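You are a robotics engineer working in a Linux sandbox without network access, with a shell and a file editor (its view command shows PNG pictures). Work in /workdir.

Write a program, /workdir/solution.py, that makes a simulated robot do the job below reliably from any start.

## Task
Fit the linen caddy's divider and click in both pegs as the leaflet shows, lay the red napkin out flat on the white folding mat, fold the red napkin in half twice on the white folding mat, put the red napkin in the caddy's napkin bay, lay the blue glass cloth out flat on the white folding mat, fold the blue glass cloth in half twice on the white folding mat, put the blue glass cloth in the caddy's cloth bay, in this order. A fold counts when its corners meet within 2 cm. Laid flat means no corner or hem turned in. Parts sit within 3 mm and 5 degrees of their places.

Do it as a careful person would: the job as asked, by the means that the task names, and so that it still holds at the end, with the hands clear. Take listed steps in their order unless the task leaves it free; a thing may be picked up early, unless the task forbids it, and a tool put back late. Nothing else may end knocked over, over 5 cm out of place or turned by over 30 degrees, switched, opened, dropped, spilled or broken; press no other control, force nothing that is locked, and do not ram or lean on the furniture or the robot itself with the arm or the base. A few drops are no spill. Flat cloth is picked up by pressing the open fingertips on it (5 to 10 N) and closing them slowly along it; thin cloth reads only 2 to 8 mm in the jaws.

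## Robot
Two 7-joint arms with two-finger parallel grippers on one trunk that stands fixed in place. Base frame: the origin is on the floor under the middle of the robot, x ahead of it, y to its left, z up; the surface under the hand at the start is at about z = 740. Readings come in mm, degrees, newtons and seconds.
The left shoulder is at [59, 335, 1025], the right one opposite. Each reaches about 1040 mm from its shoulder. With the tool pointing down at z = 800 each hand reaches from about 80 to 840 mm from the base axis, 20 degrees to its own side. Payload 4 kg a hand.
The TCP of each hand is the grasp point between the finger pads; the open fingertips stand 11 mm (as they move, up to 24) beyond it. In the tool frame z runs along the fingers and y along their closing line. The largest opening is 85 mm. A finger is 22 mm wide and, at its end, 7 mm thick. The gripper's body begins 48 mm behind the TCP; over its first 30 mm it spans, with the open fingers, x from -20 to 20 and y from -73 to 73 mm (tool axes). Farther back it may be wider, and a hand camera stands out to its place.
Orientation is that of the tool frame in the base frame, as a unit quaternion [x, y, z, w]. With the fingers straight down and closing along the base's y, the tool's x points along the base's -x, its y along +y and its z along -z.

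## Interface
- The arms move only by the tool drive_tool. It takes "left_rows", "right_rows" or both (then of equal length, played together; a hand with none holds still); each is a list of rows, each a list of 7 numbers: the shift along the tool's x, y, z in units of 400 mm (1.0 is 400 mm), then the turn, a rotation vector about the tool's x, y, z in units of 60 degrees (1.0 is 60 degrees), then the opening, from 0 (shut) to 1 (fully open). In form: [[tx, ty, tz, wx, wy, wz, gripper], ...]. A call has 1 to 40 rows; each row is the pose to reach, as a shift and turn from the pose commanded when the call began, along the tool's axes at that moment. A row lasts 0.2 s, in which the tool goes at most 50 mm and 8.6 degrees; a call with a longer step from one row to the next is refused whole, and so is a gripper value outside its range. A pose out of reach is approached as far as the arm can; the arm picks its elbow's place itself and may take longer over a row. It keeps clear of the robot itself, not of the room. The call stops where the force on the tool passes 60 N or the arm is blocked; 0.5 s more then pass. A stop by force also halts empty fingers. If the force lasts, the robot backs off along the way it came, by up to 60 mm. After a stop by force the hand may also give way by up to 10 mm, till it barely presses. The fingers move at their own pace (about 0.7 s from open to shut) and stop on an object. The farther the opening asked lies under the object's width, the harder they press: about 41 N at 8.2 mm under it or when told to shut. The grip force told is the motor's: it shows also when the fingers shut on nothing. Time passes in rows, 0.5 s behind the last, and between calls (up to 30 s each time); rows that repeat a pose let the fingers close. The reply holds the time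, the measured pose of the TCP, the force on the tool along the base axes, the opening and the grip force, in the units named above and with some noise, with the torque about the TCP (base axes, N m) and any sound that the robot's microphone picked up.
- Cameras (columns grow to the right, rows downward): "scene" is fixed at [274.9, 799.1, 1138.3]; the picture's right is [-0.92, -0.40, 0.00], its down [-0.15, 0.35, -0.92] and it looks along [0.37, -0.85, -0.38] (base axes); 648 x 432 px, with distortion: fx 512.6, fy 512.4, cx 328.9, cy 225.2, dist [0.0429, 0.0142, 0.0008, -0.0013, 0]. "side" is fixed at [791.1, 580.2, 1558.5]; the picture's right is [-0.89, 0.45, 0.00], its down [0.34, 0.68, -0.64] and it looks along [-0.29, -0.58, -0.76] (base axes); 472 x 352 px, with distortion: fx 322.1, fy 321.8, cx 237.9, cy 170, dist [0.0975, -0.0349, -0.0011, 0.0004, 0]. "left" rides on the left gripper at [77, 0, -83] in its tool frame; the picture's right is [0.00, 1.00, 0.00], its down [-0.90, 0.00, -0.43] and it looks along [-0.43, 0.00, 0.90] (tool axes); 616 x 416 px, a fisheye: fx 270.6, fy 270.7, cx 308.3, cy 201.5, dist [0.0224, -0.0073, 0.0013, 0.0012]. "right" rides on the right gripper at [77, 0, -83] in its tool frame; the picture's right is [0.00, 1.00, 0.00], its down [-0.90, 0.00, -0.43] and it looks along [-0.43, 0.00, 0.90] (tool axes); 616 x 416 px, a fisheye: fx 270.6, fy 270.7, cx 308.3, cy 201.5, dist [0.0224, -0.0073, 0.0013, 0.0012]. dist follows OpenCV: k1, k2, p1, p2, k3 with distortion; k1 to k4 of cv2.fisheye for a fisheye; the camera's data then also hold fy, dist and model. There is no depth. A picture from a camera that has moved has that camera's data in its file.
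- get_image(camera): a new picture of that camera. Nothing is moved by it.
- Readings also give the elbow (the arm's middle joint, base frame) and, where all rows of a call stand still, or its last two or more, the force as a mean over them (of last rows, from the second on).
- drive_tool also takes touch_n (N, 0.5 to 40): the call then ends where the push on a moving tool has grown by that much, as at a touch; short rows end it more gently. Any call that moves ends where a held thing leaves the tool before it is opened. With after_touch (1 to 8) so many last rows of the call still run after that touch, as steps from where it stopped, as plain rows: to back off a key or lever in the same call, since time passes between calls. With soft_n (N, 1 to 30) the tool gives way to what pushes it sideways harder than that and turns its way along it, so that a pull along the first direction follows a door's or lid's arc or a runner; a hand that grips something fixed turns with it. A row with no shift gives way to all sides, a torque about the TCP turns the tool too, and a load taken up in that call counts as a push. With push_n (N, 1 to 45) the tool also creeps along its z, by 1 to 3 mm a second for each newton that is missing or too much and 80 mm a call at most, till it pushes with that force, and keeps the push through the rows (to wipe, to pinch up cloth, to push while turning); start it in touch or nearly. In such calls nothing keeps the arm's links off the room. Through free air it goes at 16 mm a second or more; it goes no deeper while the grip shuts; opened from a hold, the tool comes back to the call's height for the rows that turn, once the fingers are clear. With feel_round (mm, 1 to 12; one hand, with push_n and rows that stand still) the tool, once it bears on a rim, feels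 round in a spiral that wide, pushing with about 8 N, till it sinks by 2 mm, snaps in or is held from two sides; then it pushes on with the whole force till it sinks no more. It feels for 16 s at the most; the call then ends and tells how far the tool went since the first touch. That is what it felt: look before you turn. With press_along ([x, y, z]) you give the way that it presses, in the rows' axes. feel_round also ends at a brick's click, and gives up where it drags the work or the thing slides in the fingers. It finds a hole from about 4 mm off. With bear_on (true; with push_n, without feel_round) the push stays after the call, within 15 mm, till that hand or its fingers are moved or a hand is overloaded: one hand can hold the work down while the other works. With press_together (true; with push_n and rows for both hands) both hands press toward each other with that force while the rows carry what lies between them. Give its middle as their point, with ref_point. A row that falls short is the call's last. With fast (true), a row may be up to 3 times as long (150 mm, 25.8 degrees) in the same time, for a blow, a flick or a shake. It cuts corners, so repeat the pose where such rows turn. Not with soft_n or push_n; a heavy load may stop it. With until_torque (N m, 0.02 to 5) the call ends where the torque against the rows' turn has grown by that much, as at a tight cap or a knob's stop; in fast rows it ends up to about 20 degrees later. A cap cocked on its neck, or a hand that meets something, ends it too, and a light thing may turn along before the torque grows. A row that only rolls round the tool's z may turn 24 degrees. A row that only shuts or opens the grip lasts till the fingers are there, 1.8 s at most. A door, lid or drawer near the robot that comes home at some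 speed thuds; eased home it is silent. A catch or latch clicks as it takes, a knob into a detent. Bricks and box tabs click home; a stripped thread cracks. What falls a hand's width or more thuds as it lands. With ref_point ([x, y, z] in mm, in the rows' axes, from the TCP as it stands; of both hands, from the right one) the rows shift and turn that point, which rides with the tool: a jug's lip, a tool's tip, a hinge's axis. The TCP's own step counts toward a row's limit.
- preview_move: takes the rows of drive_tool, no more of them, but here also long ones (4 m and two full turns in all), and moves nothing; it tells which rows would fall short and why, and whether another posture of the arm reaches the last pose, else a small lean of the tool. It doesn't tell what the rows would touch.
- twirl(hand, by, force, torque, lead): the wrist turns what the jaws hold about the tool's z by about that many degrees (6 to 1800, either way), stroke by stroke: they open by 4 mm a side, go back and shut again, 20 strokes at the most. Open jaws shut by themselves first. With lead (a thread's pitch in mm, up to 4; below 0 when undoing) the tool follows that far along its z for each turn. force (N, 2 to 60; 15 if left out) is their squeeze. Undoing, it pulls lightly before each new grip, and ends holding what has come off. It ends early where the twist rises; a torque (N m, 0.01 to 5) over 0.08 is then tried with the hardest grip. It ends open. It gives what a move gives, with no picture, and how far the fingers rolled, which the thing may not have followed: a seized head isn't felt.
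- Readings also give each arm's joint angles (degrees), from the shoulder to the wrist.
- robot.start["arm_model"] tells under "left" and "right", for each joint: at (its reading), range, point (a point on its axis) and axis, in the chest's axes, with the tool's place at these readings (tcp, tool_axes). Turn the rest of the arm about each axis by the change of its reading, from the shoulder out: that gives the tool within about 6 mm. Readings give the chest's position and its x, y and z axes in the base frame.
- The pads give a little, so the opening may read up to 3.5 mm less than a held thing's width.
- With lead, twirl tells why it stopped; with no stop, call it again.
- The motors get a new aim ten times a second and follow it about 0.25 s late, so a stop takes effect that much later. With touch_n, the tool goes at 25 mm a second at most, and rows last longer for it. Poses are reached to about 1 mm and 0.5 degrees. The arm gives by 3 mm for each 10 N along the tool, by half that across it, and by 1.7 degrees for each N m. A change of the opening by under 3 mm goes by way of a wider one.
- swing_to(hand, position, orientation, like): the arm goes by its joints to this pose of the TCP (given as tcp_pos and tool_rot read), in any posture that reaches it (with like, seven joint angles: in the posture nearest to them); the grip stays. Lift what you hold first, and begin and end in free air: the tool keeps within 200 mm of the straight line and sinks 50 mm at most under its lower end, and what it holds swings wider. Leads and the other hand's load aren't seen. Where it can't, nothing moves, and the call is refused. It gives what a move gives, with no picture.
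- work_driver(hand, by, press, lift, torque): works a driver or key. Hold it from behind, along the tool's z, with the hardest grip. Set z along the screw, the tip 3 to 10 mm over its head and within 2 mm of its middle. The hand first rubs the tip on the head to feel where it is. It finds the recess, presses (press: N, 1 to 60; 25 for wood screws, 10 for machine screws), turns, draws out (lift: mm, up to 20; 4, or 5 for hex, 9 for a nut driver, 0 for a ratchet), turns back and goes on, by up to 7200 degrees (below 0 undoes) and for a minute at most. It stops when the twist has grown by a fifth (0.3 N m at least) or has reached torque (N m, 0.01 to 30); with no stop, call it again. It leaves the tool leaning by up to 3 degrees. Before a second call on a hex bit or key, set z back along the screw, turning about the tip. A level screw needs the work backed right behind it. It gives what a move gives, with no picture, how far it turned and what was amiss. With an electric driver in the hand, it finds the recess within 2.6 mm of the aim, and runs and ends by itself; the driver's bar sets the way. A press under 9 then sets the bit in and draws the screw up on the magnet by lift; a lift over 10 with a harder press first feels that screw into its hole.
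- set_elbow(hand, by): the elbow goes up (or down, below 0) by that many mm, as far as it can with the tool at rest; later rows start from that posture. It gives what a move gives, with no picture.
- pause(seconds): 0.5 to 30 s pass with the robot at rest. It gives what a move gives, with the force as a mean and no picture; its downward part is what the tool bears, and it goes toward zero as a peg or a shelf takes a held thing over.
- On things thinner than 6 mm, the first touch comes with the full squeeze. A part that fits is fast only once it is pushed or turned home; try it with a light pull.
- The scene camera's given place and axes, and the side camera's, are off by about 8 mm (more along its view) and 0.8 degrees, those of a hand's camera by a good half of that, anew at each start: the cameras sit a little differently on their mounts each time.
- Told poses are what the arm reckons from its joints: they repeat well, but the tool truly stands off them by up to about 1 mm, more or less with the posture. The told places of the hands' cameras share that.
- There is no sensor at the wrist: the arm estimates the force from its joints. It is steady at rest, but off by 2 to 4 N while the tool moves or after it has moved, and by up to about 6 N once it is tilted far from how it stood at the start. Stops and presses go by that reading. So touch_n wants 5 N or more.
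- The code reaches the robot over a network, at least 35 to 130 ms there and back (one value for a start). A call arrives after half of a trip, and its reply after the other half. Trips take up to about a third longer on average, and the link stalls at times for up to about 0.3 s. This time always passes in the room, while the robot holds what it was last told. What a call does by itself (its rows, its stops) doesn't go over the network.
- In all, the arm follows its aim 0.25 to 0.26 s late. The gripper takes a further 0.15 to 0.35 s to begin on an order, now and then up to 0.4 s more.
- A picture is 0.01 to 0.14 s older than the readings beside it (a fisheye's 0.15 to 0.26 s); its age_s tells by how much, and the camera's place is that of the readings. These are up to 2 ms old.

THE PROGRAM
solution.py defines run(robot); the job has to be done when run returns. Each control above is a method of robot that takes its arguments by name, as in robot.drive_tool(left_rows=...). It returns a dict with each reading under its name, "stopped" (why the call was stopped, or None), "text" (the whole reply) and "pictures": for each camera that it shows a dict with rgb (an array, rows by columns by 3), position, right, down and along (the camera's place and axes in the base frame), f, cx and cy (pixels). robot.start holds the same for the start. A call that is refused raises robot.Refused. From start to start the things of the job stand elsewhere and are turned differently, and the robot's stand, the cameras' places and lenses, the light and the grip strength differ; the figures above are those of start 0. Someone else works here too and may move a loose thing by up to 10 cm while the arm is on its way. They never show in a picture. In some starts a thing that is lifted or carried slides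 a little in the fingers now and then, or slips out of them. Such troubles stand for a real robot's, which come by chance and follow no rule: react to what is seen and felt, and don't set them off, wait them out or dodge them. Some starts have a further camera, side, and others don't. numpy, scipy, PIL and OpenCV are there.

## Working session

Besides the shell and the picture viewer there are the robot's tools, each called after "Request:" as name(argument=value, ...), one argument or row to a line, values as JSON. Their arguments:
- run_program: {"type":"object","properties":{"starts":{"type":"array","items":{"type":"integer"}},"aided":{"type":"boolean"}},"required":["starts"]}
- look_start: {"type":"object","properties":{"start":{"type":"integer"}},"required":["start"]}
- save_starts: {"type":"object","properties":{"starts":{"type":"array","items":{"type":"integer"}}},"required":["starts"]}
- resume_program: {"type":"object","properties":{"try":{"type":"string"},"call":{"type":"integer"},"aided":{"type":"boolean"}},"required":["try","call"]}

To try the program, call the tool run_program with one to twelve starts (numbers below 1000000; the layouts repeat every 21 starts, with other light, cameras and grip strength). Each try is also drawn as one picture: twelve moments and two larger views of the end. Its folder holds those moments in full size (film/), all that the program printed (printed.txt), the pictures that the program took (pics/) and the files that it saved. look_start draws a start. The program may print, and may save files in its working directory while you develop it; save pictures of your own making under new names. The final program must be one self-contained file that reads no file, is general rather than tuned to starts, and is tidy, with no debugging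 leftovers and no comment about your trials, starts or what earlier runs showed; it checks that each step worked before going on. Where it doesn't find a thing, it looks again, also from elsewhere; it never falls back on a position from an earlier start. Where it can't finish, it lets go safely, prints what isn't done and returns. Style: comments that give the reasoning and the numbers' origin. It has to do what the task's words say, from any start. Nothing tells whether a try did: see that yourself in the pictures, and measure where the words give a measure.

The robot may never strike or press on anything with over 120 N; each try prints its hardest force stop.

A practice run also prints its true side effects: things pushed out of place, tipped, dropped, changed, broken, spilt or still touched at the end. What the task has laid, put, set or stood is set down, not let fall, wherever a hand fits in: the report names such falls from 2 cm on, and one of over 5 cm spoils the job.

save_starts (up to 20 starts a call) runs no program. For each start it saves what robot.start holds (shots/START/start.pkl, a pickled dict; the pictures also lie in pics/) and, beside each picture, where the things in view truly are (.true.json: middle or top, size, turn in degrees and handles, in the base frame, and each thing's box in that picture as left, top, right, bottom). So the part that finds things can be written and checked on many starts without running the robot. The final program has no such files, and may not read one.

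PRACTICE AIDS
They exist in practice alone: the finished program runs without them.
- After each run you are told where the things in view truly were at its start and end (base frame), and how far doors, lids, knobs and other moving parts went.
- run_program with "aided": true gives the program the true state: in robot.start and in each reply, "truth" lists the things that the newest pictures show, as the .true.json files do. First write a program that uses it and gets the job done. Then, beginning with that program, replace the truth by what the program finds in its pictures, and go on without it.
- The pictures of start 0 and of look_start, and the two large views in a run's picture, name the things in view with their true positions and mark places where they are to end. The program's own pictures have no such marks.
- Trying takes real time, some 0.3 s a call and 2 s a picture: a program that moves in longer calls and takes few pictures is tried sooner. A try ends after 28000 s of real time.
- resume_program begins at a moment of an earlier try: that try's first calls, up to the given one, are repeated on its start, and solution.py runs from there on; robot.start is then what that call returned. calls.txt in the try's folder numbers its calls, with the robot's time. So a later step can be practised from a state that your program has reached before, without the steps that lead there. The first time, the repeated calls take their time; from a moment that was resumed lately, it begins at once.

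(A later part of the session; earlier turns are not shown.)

Request:
run_program(
  starts=[2793,2815,2838,2860,2882,2906,2929,2951,2974,2998,3020,3038],
  aided=true,
)

```text
start 2793: the program ran to its end; ended at 422 s after 197 calls; force stops 0; side effects: none; picture: runs/074_start2793/film.png
truly, at the start (base frame, mm): caddy divider middle [737.0, -29.0, 779.0], turned -86.0 degrees; red marker peg middle [802.0, -79.0, 754.0], turned -17.0 degrees; blue marker peg middle [627.0, -157.0, 756.0], turned 151.0 degrees; red napkin middle [448.0, -328.0, 759.0], its own corners [[470.0, -340.0, 741.0], [373.0, -248.0, 741.0], [367.0, -292.0, 741.0], [442.0, -376.0, 741.0]], 25% lying open; white folding mat top [498.0, -35.0, 742.0], turned 90.0 degrees; caddy's napkin bay top [439.0, 253.0, 744.0], turned 90.0 degrees; blue glass cloth middle [591.0, -462.0, 762.0], its own corners [[521.0, -461.0, 743.0], [561.0, -524.0, 741.0], [643.0, -514.0, 741.0], [577.0, -440.0, 741.0]], 23% lying open; caddy's cloth bay top [635.0, 253.0, 744.0], turned 90.0 degrees; linen caddy middle [537.0, 266.0, 760.0], turned 0.0 degrees; parts holder middle [720.0, -30.0, 754.0], turned -86.0 degrees
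truly, at the end (base frame, mm): caddy divider middle [737.0, -29.0, 779.0], turned -86.0 degrees; red marker peg middle [802.0, -79.0, 754.0], turned -17.0 degrees; blue marker peg middle [409.0, -655.0, 754.0], turned -141.0 degrees; red napkin middle [448.0, -328.0, 759.0], its own corners [[470.0, -340.0, 741.0], [373.0, -248.0, 741.0], [367.0, -292.0, 741.0], [442.0, -376.0, 741.0]], 25% lying open; white folding mat top [498.0, -35.0, 742.0], turned 90.0 degrees; caddy's napkin bay top [439.0, 253.0, 744.0], turned 90.0 degrees; blue glass cloth middle [635.0, 277.0, 750.0], its own corners [[560.0, 202.0, 754.0], [558.0, 213.0, 747.0], [558.0, 215.0, 745.0], [573.0, 221.0, 761.0]], 26% lying open; caddy's cloth bay top [635.0, 253.0, 744.0], turned 90.0 degrees; linen caddy middle [537.0, 266.0, 760.0], turned 0.0 degrees; test strip case middle [564.0, 545.0, 748.0], turned 5.0 degrees; descaler carton middle [439.0, 540.0, 749.0], turned -4.0 degrees; parts holder middle [720.0, -30.0, 754.0], turned -86.0 degrees
truly, parts that move: brown mailer right inner wall turns from 90 (shut) to 0 (open) degrees: 0 at the start, 0 to 0 on the way, 0 at the end; brown mailer right wall top turns from 90 (shut) to 0 (open) degrees: 0 at the start, 0 to 0 on the way, 0 at the end; brown mailer right outer wall turns from 90 (shut) to 0 (open) degrees: -0 at the start, -0 to -0 on the way, -0 at the end; brown mailer right back ear turns from 90 (shut) to 0 (open) degrees: 0 at the start, 0 to 0 on the way, 0 at the end; brown mailer right front ear turns from 90 (shut) to 0 (open) degrees: -0 at the start, -0 to -0 on the way, -0 at the end

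start 2815: the program ran to its end; ended at 557 s after 259 calls; force stops 0; side effects: none; picture: runs/074_start2815/film.png
truly, at the start (base frame, mm): caddy divider middle [625.0, -135.0, 779.0], turned -90.0 degrees; red marker peg middle [500.0, -258.0, 756.0], turned -87.0 degrees; blue marker peg middle [430.0, -168.0, 756.0], turned 79.0 degrees; red napkin middle [348.0, -428.0, 759.0], its own corners [[370.0, -440.0, 741.0], [273.0, -348.0, 741.0], [267.0, -392.0, 741.0], [342.0, -476.0, 741.0]], 25% lying open; white folding mat top [398.0, -135.0, 742.0], turned 90.0 degrees; caddy's napkin bay top [339.0, 153.0, 744.0], turned 90.0 degrees; blue glass cloth middle [491.0, -562.0, 762.0], its own corners [[421.0, -561.0, 743.0], [461.0, -624.0, 741.0], [543.0, -614.0, 741.0], [477.0, -540.0, 741.0]], 23% lying open; caddy's cloth bay top [535.0, 153.0, 744.0], turned 90.0 degrees; leaflet middle [778.0, -20.0, 873.0], turned -98.0 degrees; parts holder middle [608.0, -135.0, 754.0], turned -90.0 degrees; linen caddy middle [437.0, 166.0, 760.0], turned 0.0 degrees
truly, at the end (base frame, mm): caddy divider middle [625.0, -135.0, 779.0], turned -90.0 degrees; red marker peg middle [309.0, -660.0, 754.0], turned 95.0 degrees; blue marker peg middle [317.0, -717.0, 754.0], turned 88.0 degrees; red napkin middle [325.0, -133.0, 745.0], its own corners [[251.0, -284.0, 750.0], [249.0, 10.0, 749.0], [256.0, 15.0, 746.0], [261.0, -278.0, 746.0]], 51% lying open; white folding mat top [398.0, -135.0, 742.0], turned 90.0 degrees; caddy's napkin bay top [339.0, 153.0, 744.0], turned 90.0 degrees; blue glass cloth middle [491.0, -562.0, 762.0], its own corners [[421.0, -561.0, 743.0], [461.0, -624.0, 741.0], [543.0, -614.0, 741.0], [477.0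, -540.0, 741.0]], 23% lying open; caddy's cloth bay top [535.0, 153.0, 744.0], turned 90.0 degrees; parts holder middle [608.0, -135.0, 754.0], turned -90.0 degrees; leaflet middle [778.0, -20.0, 873.0], turned -98.0 degrees; linen caddy middle [437.0, 166.0, 760.0], turned 0.0 degrees
truly, parts that move: brown mailer right inner wall turns from 90 (shut) to 0 (open) degrees: 0 at the start, 0 to 0 on the way, 0 at the end; brown mailer right back ear turns from 90 (shut) to 0 (open) degrees: 0 at the start, 0 to 0 on the way, 0 at the end; brown mailer right wall top turns from 90 (shut) to 0 (open) degrees: 0 at the start, 0 to 0 on the way, 0 at the end; brown mailer right lid wing turns from 90 (shut) to 0 (open) degrees: 0 at the start, 0 to 0 on the way, 0 at the end; brown mailer right outer wall turns from 90 (shut) to 0 (open) degrees: -0 at the start, -0 to -0 on the way, -0 at the end; brown mailer right front ear turns from 90 (shut) to 0 (open) degrees: -0 at the start, -0 to -0 on the way, -0 at the end; brown mailer back wall turns from 90 (shut) to 0 (open) degrees: -0 at the start, -0 to -0 on the way, -0 at the end

start 2838: the program ran to its end; ended at 429 s after 210 calls; force stops 0; side effects: none; picture: runs/074_start2838/film.png
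truly, at the start (base frame, mm): caddy divider middle [685.0, -76.0, 779.0], turned -94.0 degrees; red marker peg middle [747.0, -62.0, 754.0], turned 161.0 degrees; blue marker peg middle [669.0, 115.0, 754.0], turned 66.0 degrees; red napkin middle [398.0, -328.0, 759.0], its own corners [[420.0, -340.0, 741.0], [323.0, -248.0, 741.0], [317.0, -292.0, 741.0], [392.0, -376.0, 741.0]], 25% lying open; white folding mat top [448.0, -35.0, 742.0], turned 90.0 degrees; caddy's napkin bay top [389.0, 253.0, 744.0], turned 90.0 degrees; blue glass cloth middle [541.0, -462.0, 762.0], its own corners [[471.0, -461.0, 743.0], [511.0, -524.0, 741.0], [593.0, -514.0, 741.0], [527.0, -440.0, 741.0]], 23% lying open; caddy's cloth bay top [585.0, 253.0, 744.0], turned 90.0 degrees; linen caddy middle [487.0, 266.0, 760.0], turned 0.0 degrees; parts holder middle [668.0, -74.0, 754.0], turned -94.0 degrees
truly, at the end (base frame, mm): caddy divider middle [685.0, -76.0, 779.0], turned -94.0 degrees; red marker peg middle [747.0, -62.0, 754.0], turned 161.0 degrees; blue marker peg middle [669.0, 115.0, 754.0], turned 66.0 degrees; red napkin middle [398.0, -328.0, 759.0], its own corners [[420.0, -340.0, 741.0], [322.0, -249.0, 741.0], [317.0, -292.0, 741.0], [392.0, -376.0, 741.0]], 26% lying open; white folding mat top [448.0, -35.0, 742.0], turned 90.0 degrees; caddy's napkin bay top [389.0, 253.0, 744.0], turned 90.0 degrees; blue glass cloth middle [583.0, 263.0, 750.0], its own corners [[653.0, 184.0, 750.0], [660.0, 206.0, 751.0], [641.0, 176.0, 745.0], [655.0, 200.0, 750.0]], 27% lying open; caddy's cloth bay top [585.0, 253.0, 744.0], turned 90.0 degrees; linen caddy middle [487.0, 266.0, 760.0], turned 0.0 degrees; test strip case middle [514.0, 545.0, 748.0],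 turned 5.0 degrees; descaler carton middle [389.0, 540.0, 749.0], turned -4.0 degrees
truly, parts that move: brown mailer right inner wall turns from 90 (shut) to 0 (open) degrees: 0 at the start, 0 to 0 on the way, 0 at the end; brown mailer right wall top turns from 90 (shut) to 0 (open) degrees: 0 at the start, 0 to 0 on the way, 0 at the end; brown mailer right outer wall turns from 90 (shut) to 0 (open) degrees: -0 at the start, -0 to -0 on the way, -0 at the end; brown mailer right back ear turns from 90 (shut) to 0 (open) degrees: 0 at the start, 0 to 0 on the way, 0 at the end; brown mailer right lid wing turns from 90 (shut) to 0 (open) degrees: 0 at the start, 0 to 0 on the way, 0 at the end; brown mailer right front ear turns from 90 (shut) to 0 (open) degrees: -0 at the start, -0 to -0 on the way, -0 at the end; brown mailer front wall turns from 90 (shut) to 0 (open) degrees: 0 at the start, 0 to 0 on the way, 0 at the end

start 2860: the program ran to its end; ended at 457 s after 220 calls; force stops 0; side effects: none; picture: runs/074_start2860/film.png
truly, at the start (base frame, mm): caddy divider middle [725.0, -135.0, 779.0], turned -90.0 degrees; red marker peg middle [612.0, -267.0, 756.0], turned 0.0 degrees; blue marker peg middle [779.0, 4.0, 754.0], turned -92.0 degrees; red napkin middle [448.0, -428.0, 759.0], its own corners [[470.0, -440.0, 741.0], [373.0, -348.0, 741.0], [367.0, -392.0, 741.0], [442.0, -476.0, 741.0]], 25% lying open; white folding mat top [498.0, -135.0, 742.0], turned 90.0 degrees; caddy's napkin bay top [439.0, 153.0, 744.0], turned 90.0 degrees; blue glass cloth middle [591.0, -562.0, 762.0], its own corners [[521.0, -561.0, 743.0], [561.0, -624.0, 741.0], [643.0, -614.0, 741.0], [577.0, -540.0, 741.0]],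 23% lying open; caddy's cloth bay top [635.0, 153.0, 744.0], turned 90.0 degrees; brown mailer right inner wall middle [462.0, 552.0, 741.0], turned to 0.0 degrees (shut 90.0, open 0.0); descaler carton middle [439.0, 440.0, 749.0], turned -4.0 degrees; test strip case middle [564.0, 445.0, 748.0], turned 5.0 degrees; brown mailer right wall top middle [462.0, 589.0, 741.0], turned to 0.0 degrees (shut 90.0, open 0.0); brown mailer right outer wall middle [462.0, 627.0, 741.0], turned to -0.0 degrees (shut 90.0, open 0.0); brown mailer right back ear middle [549.0, 641.0, 741.0], turned to 0.0 degrees (shut 90.0, open 0.0); brown mailer right front ear middle [375.0, 641.0, 741.0], turned to -0.0 degrees (shut 90.0, open 0.0); brown mailer right lid wing middle [637.0, 648.0, 741.0], turned to 0.0 degrees (shut 90.0, open 0.0)
truly, at the end (base frame, mm): caddy divider middle [725.0, -135.0, 779.0], turned -90.0 degrees; red marker peg middle [419.0, -708.0, 750.0], turned -8.0 degrees; blue marker peg middle [779.0, 4.0, 754.0], turned -92.0 degrees; red napkin middle [448.0, 170.0, 749.0], its own corners [[526.0, 115.0, 755.0], [519.0, 106.0, 749.0], [528.0, 108.0, 746.0], [533.0, 106.0, 745.0]], 26% lying open; white folding mat top [498.0, -135.0, 742.0], turned 90.0 degrees; caddy's napkin bay top [439.0, 153.0, 744.0], turned 90.0 degrees; blue glass cloth middle [591.0, -562.0, 762.0], its own corners [[521.0, -561.0, 743.0], [561.0, -624.0, 741.0], [643.0, -614.0, 741.0], [577.0, -540.0, 741.0]], 23% lying open; caddy's cloth bay top [635.0, 153.0, 744.0], turned 90.0 degrees; linen caddy middle [537.0, 166.0, 760.0], turned 0.0 degrees; descaler carton middle [439.0, 440.0, 749.0], turned -4.0 degrees; test strip case middle [564.0, 445.0, 748.0], turned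 5.0 degrees
truly, parts that move: brown mailer right inner wall turns from 90 (shut) to 0 (open) degrees: 0 at the start, 0 to 0 on the way, 0 at the end; brown mailer right wall top turns from 90 (shut) to 0 (open) degrees: 0 at the start, 0 to 0 on the way, 0 at the end; brown mailer right outer wall turns from 90 (shut) to 0 (open) degrees: -0 at the start, -0 to -0 on the way, -0 at the end; brown mailer right back ear turns from 90 (shut) to 0 (open) degrees: 0 at the start, 0 to 0 on the way, 0 at the end; brown mailer right front ear turns from 90 (shut) to 0 (open) degrees: -0 at the start, -0 to -0 on the way, -0 at the end; brown mailer right lid wing turns from 90 (shut) to 0 (open) degrees: 0 at the start, 0 to 0 on the way, 0 at the end; brown mailer front wall turns from 90 (shut) to 0 (open) degrees: 0 at the start, 0 to 0 on the way, 0 at the end; brown mailer lid turns from 90 (shut) to 0 (open) degrees: -0 at the start, -0 to -0 on the way, -0 at the end

start 2882: the program ran to its end; ended at 433 s after 173 calls; force stops 0; side effects: none; picture: runs/074_start2882/film.png
truly, at the start (base frame, mm): caddy divider middle [771.0, -146.0, 779.0], turned -90.0 degrees; red marker peg middle [860.0, -223.0, 754.0], turned 11.0 degrees; blue marker peg middle [665.0, -257.0, 756.0], turned -58.0 degrees; red napkin middle [498.0, -478.0, 759.0], its own corners [[520.0, -490.0, 741.0], [422.0, -398.0, 741.0], [417.0, -442.0, 741.0], [492.0, -527.0, 741.0]], 25% lying open; white folding mat top [547.0, -185.0, 742.0], turned 90.0 degrees; caddy's napkin bay top [489.0, 103.0, 744.0], turned 90.0 degrees; blue glass cloth middle [641.0, -612.0, 762.0], its own corners [[571.0, -611.0, 743.0], [610.0, -674.0, 741.0], [692.0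, -664.0, 741.0], [627.0, -590.0, 741.0]], 23% lying open; caddy's cloth bay top [685.0, 103.0, 744.0], turned 90.0 degrees; linen caddy middle [587.0, 115.0, 760.0], turned 0.0 degrees
truly, at the end (base frame, mm): caddy divider middle [771.0, -146.0, 779.0], turned -90.0 degrees; red marker peg middle [860.0, -223.0, 754.0], turned 11.0 degrees; blue marker peg middle [468.0, -754.0, 754.0], turned 61.0 degrees; red napkin middle [498.0, -478.0, 759.0], its own corners [[520.0, -490.0, 741.0], [422.0, -399.0, 741.0], [417.0, -442.0, 741.0], [492.0, -527.0, 741.0]], 26% lying open; white folding mat top [547.0, -185.0, 742.0], turned 90.0 degrees; caddy's napkin bay top [489.0, 97.0, 744.0], turned 90.0 degrees; blue glass cloth middle [631.0, -122.0, 755.0], its own corners [[723.0, -58.0, 746.0], [627.0, -186.0, 743.0], [684.0, -54.0, 743.0], [649.0, -165.0, 777.0]], 21% lying open; caddy's cloth bay top [685.0, 97.0, 744.0], turned 90.0 degrees; brown mailer right wall top middle [512.0, 539.0, 741.0], turned to 0.0 degrees (shut 90.0, open 0.0); brown mailer right inner wall middle [512.0, 502.0, 741.0], turned to 0.0 degrees (shut 90.0, open 0.0); brown mailer right outer wall middle [512.0, 577.0, 741.0], turned to -0.0 degrees (shut 90.0, open 0.0); brown mailer right front ear middle [425.0, 591.0, 741.0], turned to -0.0 degrees (shut 90.0, open 0.0); descaler carton middle [489.0, 390.0, 749.0], turned -4.0 degrees; brown mailer right back ear middle [599.0, 591.0, 741.0], turned to 0.0 degrees (shut 90.0, open 0.0); brown mailer middle [512.0, 710.0, 741.0], turned -90.0 degrees; brown mailer front wall middle [424.0, 710.0, 741.0], turned to 0.0 degrees (shut 90.0, open 0.0)
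truly, parts that move: brown mailer right inner wall turns from 90 (shut) to 0 (open) degrees: 0 at the start, 0 to 0 on the way, 0 at the end; brown mailer right wall top turns from 90 (shut) to 0 (open) degrees: 0 at the start, 0 to 0 on the way, 0 at the end; brown mailer right outer wall turns from 90 (shut) to 0 (open) degrees: -0 at the start, -0 to -0 on the way, -0 at the end; brown mailer right front ear turns from 90 (shut) to 0 (open) degrees: -0 at the start, -0 to -0 on the way, -0 at the end; brown mailer right back ear turns from 90 (shut) to 0 (open) degrees: 0 at the start, 0 to 0 on the way, 0 at the end; brown mailer front wall turns from 90 (shut) to 0 (open) degrees: 0 at the start, 0 to 0 on the way, 0 at the end

start 2906: the program ran to its end; ended at 391 s after 164 calls; force stops 0; side effects: none; picture: runs/074_start2906/film.png
truly, at the start (base frame, mm): caddy divider middle [718.0, -97.0, 779.0], turned -89.0 degrees; red marker peg middle [721.0, -231.0, 754.0], turned 170.0 degrees; blue marker peg middle [798.0, -93.0, 754.0], turned -102.0 degrees; red napkin middle [448.0, -378.0, 759.0], its own corners [[470.0, -390.0, 741.0], [372.0, -298.0, 741.0], [367.0, -342.0, 741.0], [442.0, -427.0, 741.0]], 25% lying open; white folding mat top [497.0, -85.0, 742.0], turned 90.0 degrees; caddy's napkin bay top [439.0, 203.0, 744.0], turned 90.0 degrees; blue glass cloth middle [591.0, -512.0, 762.0], its own corners [[521.0, -511.0, 743.0], [560.0, -574.0, 741.0], [642.0, -564.0, 741.0], [577.0, -490.0, 741.0]], 23% lying open; caddy's cloth bay top [635.0, 203.0, 744.0], turned 90.0 degrees; linen caddy middle [537.0, 215.0, 760.0], turned 0.0 degrees; parts holder middle [701.0, -97.0, 754.0], turned -89.0 degrees
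truly, at the end (base frame, mm): caddy divider middle [808.0, -39.0, 779.0], turned -70.0 degrees; red marker peg middle [721.0, -231.0, 754.0], turned 170.0 degrees; blue marker peg middle [845.0, -68.0, 754.0], turned -113.0 degrees; red napkin middle [496.0, -83.0, 761.0], its own corners [[652.0, -181.0, 787.0], [405.0, -178.0, 743.0], [330.0, -13.0, 743.0], [520.0, -63.0, 794.0]], 60% lying open; white folding mat top [497.0, -85.0, 742.0], turned 90.0 degrees; caddy's napkin bay top [659.0, -44.0, 755.0], turned -130.0 degrees; blue glass cloth middle [591.0, -512.0, 762.0], its own corners [[521.0, -511.0, 743.0], [560.0, -574.0, 741.0], [642.0, -564.0, 741.0], [577.0, -490.0, 741.0]], 23% lying open; caddy's cloth bay top [508.0, 81.0, 751.0], turned -130.0 degrees; descaler carton middle [439.0, 490.0, 749.0], turned -4.0 degrees; brown mailer right inner wall middle [462.0, 602.0, 741.0], turned to 0.0 degrees (shut 90.0, open 0.0); test strip case middle [564.0, 495.0, 748.0], turned 5.0 degrees; brown mailer right wall top middle [462.0, 639.0, 741.0], turned to 0.0 degrees (shut 90.0, open 0.0); brown mailer right outer wall middle [462.0, 677.0, 741.0], turned to -0.0 degrees (shut 90.0, open 0.0); brown mailer right back ear middle [549.0, 691.0, 741.0], turned to 0.0 degrees (shut 90.0, open 0.0); brown mailer right front ear middle [375.0, 691.0, 741.0], turned to -0.0 degrees (shut 90.0, open 0.0); brown mailer right lid wing middle [637.0, 697.0, 741.0], turned to 0.0 degrees (shut 90.0, open 0.0)
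truly, parts that move: brown mailer right inner wall turns from 90 (shut) to 0 (open) degrees: 0 at the start, 0 to 0 on the way, 0 at the end; brown mailer right wall top turns from 90 (shut) to 0 (open) degrees: 0 at the start, 0 to 0 on the way, 0 at the end; brown mailer right outer wall turns from 90 (shut) to 0 (open) degrees: -0 at the start, -0 to -0 on the way, -0 at the end; brown mailer right back ear turns from 90 (shut) to 0 (open) degrees: 0 at the start, 0 to 0 on the way, 0 at the end; brown mailer right front ear turns from 90 (shut) to 0 (open) degrees: -0 at the start, -0 to -0 on the way, -0 at the end; brown mailer right lid wing turns from 90 (shut) to 0 (open) degrees: 0 at the start, 0 to 0 on the way, 0 at the end

start 2929: the program ran to its end; ended at 393 s after 155 calls; force stops 1, the hardest at 64 N; side effects: none; picture: runs/074_start2929/film.png
truly, at the start (base frame, mm): caddy divider middle [820.0, -142.0, 779.0], turned -88.0 degrees; red marker peg middle [867.0, -1.0, 754.0], turned -16.0 degrees; blue marker peg middle [627.0, -163.0, 756.0], turned 10.0 degrees; red napkin middle [548.0, -378.0, 759.0], its own corners [[570.0, -390.0, 741.0], [473.0, -298.0, 741.0], [467.0, -342.0, 741.0], [542.0, -426.0, 741.0]], 25% lying open; white folding mat top [598.0, -85.0, 742.0], turned 90.0 degrees; caddy's napkin bay top [539.0, 203.0, 744.0], turned 90.0 degrees; blue glass cloth middle [691.0, -511.0, 762.0], its own corners [[621.0, -511.0, 743.0], [661.0, -574.0, 741.0], [743.0, -564.0, 741.0], [677.0, -490.0, 741.0]], 23% lying open; caddy's cloth bay top [735.0, 203.0, 744.0], turned 90.0 degrees; descaler carton middle [539.0, 490.0, 749.0], turned -4.0 degrees; brown mailer right inner wall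 middle [562.0, 602.0, 741.0], turned to 0.0 degrees (shut 90.0, open 0.0); brown mailer right wall top middle [562.0, 639.0, 741.0], turned to 0.0 degrees (shut 90.0, open 0.0); brown mailer right front ear middle [475.0, 691.0, 741.0], turned to -0.0 degrees (shut 90.0, open 0.0); brown mailer right outer wall middle [562.0, 677.0, 741.0], turned to -0.0 degrees (shut 90.0, open 0.0); test strip case middle [664.0, 495.0, 748.0], turned 5.0 degrees; brown mailer right back ear middle [649.0, 691.0, 741.0], turned to 0.0 degrees (shut 90.0, open 0.0); brown mailer front wall middle [473.0, 810.0, 741.0], turned to 0.0 degrees (shut 90.0, open 0.0)
truly, at the end (base frame, mm): caddy divider middle [827.0, -145.0, 779.0], turned -92.0 degrees; red marker peg middle [867.0, -1.0, 754.0], turned -16.0 degrees; blue marker peg middle [524.0, -682.0, 754.0], turned -24.0 degrees; red napkin middle [548.0, -378.0, 759.0], its own corners [[570.0, -390.0, 741.0], [469.0, -302.0, 741.0], [467.0, -342.0, 741.0], [542.0, -426.0, 741.0]], 26% lying open; white folding mat top [598.0, -85.0, 742.0], turned 90.0 degrees; caddy's napkin bay top [654.0, -32.0, 746.0], turned -159.0 degrees; blue glass cloth middle [612.0, -65.0, 759.0], its own corners [[753.0, -185.0, 744.0], [699.0, -17.0, 749.0], [503.0, 66.0, 747.0], [490.0, -180.0, 743.0]], 79% lying open; caddy's cloth bay top [583.0, 151.0, 746.0], turned -159.0 degrees; descaler carton middle [539.0, 490.0, 749.0], turned -4.0 degrees; brown mailer right inner wall middle [562.0, 602.0, 741.0], turned to 0.0 degrees (shut 90.0, open 0.0); brown mailer right wall top middle [562.0, 639.0, 741.0], turned to 0.0 degrees (shut 90.0, open 0.0); brown mailer right front ear middle [475.0, 691.0, 741.0], turned to -0.0 degrees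 (shut 90.0, open 0.0); brown mailer right outer wall middle [562.0, 677.0, 741.0], turned to -0.0 degrees (shut 90.0, open 0.0); test strip case middle [664.0, 495.0, 748.0], turned 5.0 degrees; brown mailer right back ear middle [649.0, 691.0, 741.0], turned to 0.0 degrees (shut 90.0, open 0.0); linen caddy middle [607.0, 55.0, 762.0], turned 111.0 degrees
truly, parts that move: brown mailer right inner wall turns from 90 (shut) to 0 (open) degrees: 0 at the start, 0 to 0 on the way, 0 at the end; brown mailer right wall top turns from 90 (shut) to 0 (open) degrees: 0 at the start, 0 to 0 on the way, 0 at the end; brown mailer right front ear turns from 90 (shut) to 0 (open) degrees: -0 at the start, -0 to -0 on the way, -0 at the end; brown mailer right outer wall turns from 90 (shut) to 0 (open) degrees: -0 at the start, -0 to -0 on the way, -0 at the end; brown mailer right back ear turns from 90 (shut) to 0 (open) degrees: 0 at the start, 0 to 0 on the way, 0 at the end; brown mailer front wall turns from 90 (shut) to 0 (open) degrees: 0 at the start, 0 to 0 on the way, 0 at the end

start 2951: the program ran to its end; ended at 353 s after 163 calls; force stops 0; side effects: none; picture: runs/074_start2951/film.png
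truly, at the start (base frame, mm): caddy divider middle [825.0, -35.0, 779.0], turned -90.0 degrees; red marker peg middle [662.0, -164.0, 756.0], turned -58.0 degrees; blue marker peg middle [897.0, 54.0, 754.0], turned -162.0 degrees; red napkin middle [548.0, -328.0, 759.0], its own corners [[570.0, -340.0, 741.0], [473.0, -248.0, 741.0], [467.0, -292.0, 741.0], [542.0, -376.0, 741.0]], 25% lying open; white folding mat top [598.0, -35.0, 742.0], turned 90.0 degrees; caddy's napkin bay top [539.0, 253.0, 744.0], turned 90.0 degrees; blue glass cloth middle [691.0, -461.0, 762.0], its own corners [[621.0, -461.0, 743.0], [661.0, -524.0, 741.0], [743.0, -514.0, 741.0], [677.0, -440.0, 741.0]], 23% lying open; caddy's cloth bay top [735.0, 253.0, 744.0], turned 90.0 degrees; linen caddy middle [637.0, 266.0, 760.0], turned 0.0 degrees; parts holder middle [808.0, -35.0, 754.0], turned -90.0 degrees
truly, at the end (base frame, mm): caddy divider middle [825.0, -35.0, 779.0], turned -90.0 degrees; red marker peg middle [505.0, -647.0, 750.0], turned -18.0 degrees; blue marker peg middle [897.0, 54.0, 754.0], turned -162.0 degrees; red napkin middle [529.0, -34.0, 745.0], its own corners [[453.0, -189.0, 743.0], [454.0, -180.0, 744.0], [458.0, 112.0, 743.0], [460.0, 111.0, 743.0]], 51% lying open; white folding mat top [598.0, -35.0, 742.0], turned 90.0 degrees; caddy's napkin bay top [539.0, 253.0, 744.0], turned 90.0 degrees; blue glass cloth middle [691.0, -461.0, 762.0], its own corners [[621.0, -461.0, 743.0], [661.0, -524.0, 741.0], [743.0, -514.0, 741.0], [677.0, -440.0, 741.0]], 23% lying open; caddy's cloth bay top [735.0, 253.0, 744.0], turned 90.0 degrees; linen caddy middle [637.0, 266.0, 760.0], turned 0.0 degrees; parts holder middle [808.0, -35.0, 754.0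], turned -90.0 degrees; leaflet middle [1036.0, 90.0, 873.0], turned -87.0 degrees
truly, parts that move: brown mailer right inner wall turns from 90 (shut) to 0 (open) degrees: 0 at the start, 0 to 0 on the way, 0 at the end; brown mailer right wall top turns from 90 (shut) to 0 (open) degrees: 0 at the start, 0 to 0 on the way, 0 at the end; brown mailer right front ear turns from 90 (shut) to 0 (open) degrees: -0 at the start, -0 to -0 on the way, -0 at the end; brown mailer right outer wall turns from 90 (shut) to 0 (open) degrees: -0 at the start, -0 to -0 on the way, -0 at the end; brown mailer right back ear turns from 90 (shut) to 0 (open) degrees: 0 at the start, 0 to 0 on the way, 0 at the end; brown mailer front wall turns from 90 (shut) to 0 (open) degrees: 0 at the start, 0 to 0 on the way, 0 at the end

start 2974: the program ran to its end; ended at 370 s after 175 calls; force stops 0; side effects: none; picture: runs/074_start2974/film.png
truly, at the start (base frame, mm): caddy divider middle [687.0, -114.0, 779.0], turned -94.0 degrees; red marker peg middle [701.0, -278.0, 754.0], turned -161.0 degrees; blue marker peg middle [741.0, -220.0, 754.0], turned 173.0 degrees; red napkin middle [398.0, -428.0, 759.0], its own corners [[420.0, -440.0, 741.0], [323.0, -348.0, 741.0], [317.0, -392.0, 741.0], [392.0, -476.0, 741.0]], 25% lying open; white folding mat top [448.0, -135.0, 742.0], turned 90.0 degrees; caddy's napkin bay top [389.0, 153.0, 744.0], turned 90.0 degrees; blue glass cloth middle [541.0, -562.0, 762.0], its own corners [[471.0, -561.0, 743.0], [511.0, -624.0, 741.0], [593.0, -614.0, 741.0], [527.0, -540.0, 741.0]], 23% lying open; caddy's cloth bay top [585.0, 153.0, 744.0], turned 90.0 degrees; test strip case middle [514.0, 445.0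, 748.0], turned 5.0 degrees; brown mailer right inner wall middle [412.0, 552.0, 741.0], turned to 0.0 degrees (shut 90.0, open 0.0); descaler carton middle [389.0, 440.0, 749.0], turned -4.0 degrees; brown mailer right wall top middle [412.0, 589.0, 741.0], turned to 0.0 degrees (shut 90.0, open 0.0); brown mailer right back ear middle [499.0, 641.0, 741.0], turned to 0.0 degrees (shut 90.0, open 0.0); brown mailer right outer wall middle [412.0, 627.0, 741.0], turned to -0.0 degrees (shut 90.0, open 0.0); brown mailer right lid wing middle [587.0, 648.0, 741.0], turned to 0.0 degrees (shut 90.0, open 0.0); brown mailer right front ear middle [325.0, 641.0, 741.0], turned to -0.0 degrees (shut 90.0, open 0.0)
truly, at the end (base frame, mm): caddy divider middle [687.0, -114.0, 779.0], turned -94.0 degrees; red marker peg middle [701.0, -278.0, 754.0], turned -161.0 degrees; blue marker peg middle [741.0, -220.0, 754.0], turned 173.0 degrees; red napkin middle [398.0, -428.0, 759.0], its own corners [[420.0, -440.0, 741.0], [322.0, -349.0, 741.0], [317.0, -392.0, 741.0], [392.0, -476.0, 741.0]], 26% lying open; white folding mat top [448.0, -135.0, 742.0], turned 90.0 degrees; caddy's napkin bay top [389.0, 153.0, 744.0], turned 90.0 degrees; blue glass cloth middle [589.0, 159.0, 749.0], its own corners [[659.0, 74.0, 749.0], [643.0, 68.0, 745.0], [674.0, 115.0, 747.0], [672.0, 105.0, 745.0]], 29% lying open; caddy's cloth bay top [585.0, 153.0, 744.0], turned 90.0 degrees; linen caddy middle [487.0, 166.0, 760.0], turned 0.0 degrees; test strip case middle [514.0, 445.0, 748.0], turned 5.0 degrees; descaler carton middle [389.0, 440.0, 749.0], turned -4.0 degrees; parts holder middle [670.0, -112.0, 754.0], turned -94.0 degrees
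truly, parts that move: brown mailer right inner wall turns from 90 (shut) to 0 (open) degrees: 0 at the start, 0 to 0 on the way, 0 at the end; brown mailer right wall top turns from 90 (shut) to 0 (open) degrees: 0 at the start, 0 to 0 on the way, 0 at the end; brown mailer right back ear turns from 90 (shut) to 0 (open) degrees: 0 at the start, 0 to 0 on the way, 0 at the end; brown mailer right outer wall turns from 90 (shut) to 0 (open) degrees: -0 at the start, -0 to -0 on the way, -0 at the end; brown mailer right lid wing turns from 90 (shut) to 0 (open) degrees: 0 at the start, 0 to 0 on the way, 0 at the end; brown mailer right front ear turns from 90 (shut) to 0 (open) degrees: -0 at the start, -0 to -0 on the way, -0 at the end

start 2998: the program ran to its end; ended at 491 s after 241 calls; force stops 0; side effects: none; picture: runs/074_start2998/film.png
truly, at the start (base frame, mm): caddy divider middle [674.0, 15.0, 779.0], turned -90.0 degrees; red marker peg middle [752.0, -23.0, 754.0], turned -85.0 degrees; blue marker peg middle [514.0, -17.0, 756.0], turned -7.0 degrees; red napkin middle [398.0, -278.0, 759.0], its own corners [[420.0, -290.0, 741.0], [323.0, -198.0, 741.0], [317.0, -242.0, 741.0], [392.0, -326.0, 741.0]], 25% lying open; white folding mat top [447.0, 15.0, 742.0], turned 90.0 degrees; caddy's napkin bay top [389.0, 303.0, 744.0], turned 90.0 degrees; blue glass cloth middle [541.0, -412.0, 762.0], its own corners [[471.0, -411.0, 743.0], [511.0, -474.0, 741.0], [593.0, -464.0, 741.0], [527.0, -390.0, 741.0]], 23% lying open; caddy's cloth bay top [585.0, 303.0, 744.0], turned 90.0 degrees; parts holder middle [657.0, 15.0, 754.0], turned -90.0 degrees; linen caddy middle [487.0, 316.0, 760.0], turned 0.0 degrees
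truly, at the end (base frame, mm): caddy divider middle [674.0, 15.0, 779.0], turned -90.0 degrees; red marker peg middle [752.0, -23.0, 754.0], turned -85.0 degrees; blue marker peg middle [371.0, -737.0, 750.0], turned 1.0 degrees; red napkin middle [393.0, 317.0, 749.0], its own corners [[319.0, 230.0, 745.0], [321.0, 246.0, 749.0], [332.0, 243.0, 751.0], [320.0, 265.0, 755.0]], 26% lying open; white folding mat top [447.0, 15.0, 742.0], turned 90.0 degrees; caddy's napkin bay top [389.0, 303.0, 744.0], turned 90.0 degrees; blue glass cloth middle [541.0, -412.0, 762.0], its own corners [[471.0, -411.0, 743.0], [511.0, -474.0, 741.0], [593.0, -464.0, 741.0], [527.0, -390.0, 741.0]], 23% lying open; caddy's cloth bay top [585.0, 303.0, 744.0], turned 90.0 degrees; linen caddy middle [487.0, 316.0, 760.0], turned 0.0 degrees; descaler carton middle [389.0, 590.0, 749.0], turned -4.0 degrees; test strip case middle [514.0, 595.0, 748.0], turned 5.0 degrees
truly, parts that move: brown mailer right inner wall turns from 90 (shut) to 0 (open) degrees: 0 at the start, 0 to 0 on the way, 0 at the end; brown mailer right wall top turns from 90 (shut) to 0 (open) degrees: 0 at the start, 0 to 0 on the way, 0 at the end; brown mailer right outer wall turns from 90 (shut) to 0 (open) degrees: -0 at the start, -0 to -0 on the way, -0 at the end; brown mailer right back ear turns from 90 (shut) to 0 (open) degrees: 0 at the start, 0 to 0 on the way, 0 at the end; brown mailer right lid wing turns from 90 (shut) to 0 (open) degrees: 0 at the start, 0 to 0 on the way, 0 at the end; brown mailer right front ear turns from 90 (shut) to 0 (open) degrees: -0 at the start, -0 to -0 on the way, -0 at the end

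start 3020: the program ran to its end; ended at 232 s after 99 calls; force stops 0; side effects: none; picture: runs/074_start3020/film.png
truly, at the start (base frame, mm): caddy divider middle [777.0, -136.0, 779.0], turned -93.0 degrees; red marker peg middle [601.0, -160.0, 756.0], turned 90.0 degrees; blue marker peg middle [607.0, -222.0, 756.0], turned -49.0 degrees; red napkin middle [498.0, -428.0, 759.0], its own corners [[520.0, -440.0, 741.0], [422.0, -348.0, 741.0], [417.0, -392.0, 741.0], [492.0, -477.0, 741.0]], 25% lying open; white folding mat top [547.0, -135.0, 742.0], turned 90.0 degrees; caddy's napkin bay top [489.0, 153.0, 744.0], turned 90.0 degrees; blue glass cloth middle [641.0, -562.0, 762.0], its own corners [[571.0, -561.0, 743.0], [610.0, -624.0, 741.0], [692.0, -614.0, 741.0], [627.0, -540.0, 741.0]], 23% lying open; caddy's cloth bay top [685.0, 153.0, 744.0], turned 90.0 degrees; linen caddy middle [587.0, 165.0, 760.0], turned 0.0 degrees
truly, at the end (base frame, mm): caddy divider middle [777.0, -136.0, 779.0], turned -93.0 degrees; red marker peg middle [478.0, -745.0, 750.0], turned 17.0 degrees; blue marker peg middle [468.0, -722.0, 754.0], turned -50.0 degrees; red napkin middle [498.0, -428.0, 759.0], its own corners [[520.0, -440.0, 741.0], [421.0, -349.0, 741.0], [417.0, -392.0, 741.0], [492.0, -477.0, 741.0]], 26% lying open; white folding mat top [547.0, -135.0, 742.0], turned 90.0 degrees; caddy's napkin bay top [489.0, 153.0, 744.0], turned 90.0 degrees; blue glass cloth middle [579.0, -139.0, 744.0], its own corners [[446.0, -300.0, 743.0], [679.0, -285.0, 743.0], [707.0, 15.0, 746.0], [433.0, 5.0, 752.0]], 95% lying open; caddy's cloth bay top [685.0, 153.0, 744.0], turned 90.0 degrees; parts holder middle [760.0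, -136.0, 754.0], turned -93.0 degrees; linen caddy middle [587.0, 165.0, 760.0], turned 0.0 degrees
truly, parts that move: brown mailer right inner wall turns from 90 (shut) to 0 (open) degrees: 0 at the start, 0 to 0 on the way, 0 at the end; brown mailer right wall top turns from 90 (shut) to 0 (open) degrees: 0 at the start, 0 to 0 on the way, 0 at the end; brown mailer right outer wall turns from 90 (shut) to 0 (open) degrees: -0 at the start, -0 to -0 on the way, -0 at the end; brown mailer right front ear turns from 90 (shut) to 0 (open) degrees: -0 at the start, -0 to -0 on the way, -0 at the end; brown mailer right back ear turns from 90 (shut) to 0 (open) degrees: 0 at the start, 0 to 0 on the way, 0 at the end

start 3038: the program ran to its end; ended at 361 s after 174 calls; force stops 0; side effects: none; picture: runs/074_start3038/film.png
truly, at the start (base frame, mm): caddy divider middle [784.0, 15.0, 779.0], turned -98.0 degrees; red marker peg middle [648.0, -79.0, 756.0], turned -107.0 degrees; blue marker peg middle [809.0, -179.0, 754.0], turned 153.0 degrees; red napkin middle [498.0, -328.0, 759.0], its own corners [[520.0, -340.0, 741.0], [423.0, -248.0, 741.0], [417.0, -292.0, 741.0], [492.0, -376.0, 741.0]], 25% lying open; white folding mat top [548.0, -35.0, 742.0], turned 90.0 degrees; caddy's napkin bay top [489.0, 253.0, 744.0], turned 90.0 degrees; blue glass cloth middle [641.0, -462.0, 762.0], its own corners [[571.0, -461.0, 743.0], [611.0, -524.0, 741.0], [693.0, -514.0, 741.0], [627.0, -440.0, 741.0]], 23% lying open; caddy's cloth bay top [685.0, 253.0, 744.0], turned 90.0 degrees; linen caddy middle [587.0, 266.0, 760.0], turned 0.0 degrees; parts holder middle [767.0, 17.0, 754.0], turned -98.0 degrees
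truly, at the end (base frame, mm): caddy divider middle [784.0, 15.0, 779.0], turned -98.0 degrees; red marker peg middle [469.0, -671.0, 754.0], turned 89.0 degrees; blue marker peg middle [809.0, -179.0, 754.0], turned 153.0 degrees; red napkin middle [596.0, -69.0, 745.0], its own corners [[669.0, -203.0, 746.0], [673.0, 80.0, 772.0], [448.0, 59.0, 743.0], [511.0, -189.0, 763.0]], 79% lying open; white folding mat top [548.0, -35.0, 742.0], turned 90.0 degrees; caddy's napkin bay top [489.0, 253.0, 744.0], turned 90.0 degrees; blue glass cloth middle [641.0, -462.0, 762.0], its own corners [[571.0, -461.0, 743.0], [611.0, -524.0, 741.0], [693.0, -514.0, 741.0], [627.0, -440.0, 741.0]], 23% lying open; caddy's cloth bay top [685.0, 253.0, 744.0], turned 90.0 degrees; descaler carton middle [489.0, 540.0, 749.0], turned -4.0 degrees; brown mailer right inner wall middle [512.0, 652.0, 741.0], turned to 0.0 degrees (shut 90.0, open 0.0); test strip case middle [614.0, 545.0, 748.0], turned 5.0 degrees; brown mailer right wall top middle [512.0, 689.0, 741.0], turned to 0.0 degrees (shut 90.0, open 0.0); brown mailer right outer wall middle [512.0, 727.0, 741.0], turned to -0.0 degrees (shut 90.0, open 0.0); brown mailer right front ear middle [425.0, 741.0, 741.0], turned to -0.0 degrees (shut 90.0, open 0.0); brown mailer right back ear middle [599.0, 741.0, 741.0], turned to 0.0 degrees (shut 90.0, open 0.0); linen caddy middle [587.0, 266.0, 760.0], turned 0.0 degrees
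truly, parts that move: brown mailer right inner wall turns from 90 (shut) to 0 (open) degrees: 0 at the start, 0 to 0 on the way, 0 at the end; brown mailer right wall top turns from 90 (shut) to 0 (open) degrees: 0 at the start, 0 to 0 on the way, 0 at the end; brown mailer right outer wall turns from 90 (shut) to 0 (open) degrees: -0 at the start, -0 to -0 on the way, -0 at the end; brown mailer right front ear turns from 90 (shut) to 0 (open) degrees: -0 at the start, -0 to -0 on the way, -0 at the end; brown mailer right back ear turns from 90 (shut) to 0 (open) degrees: 0 at the start, 0 to 0 on the way, 0 at the end
```

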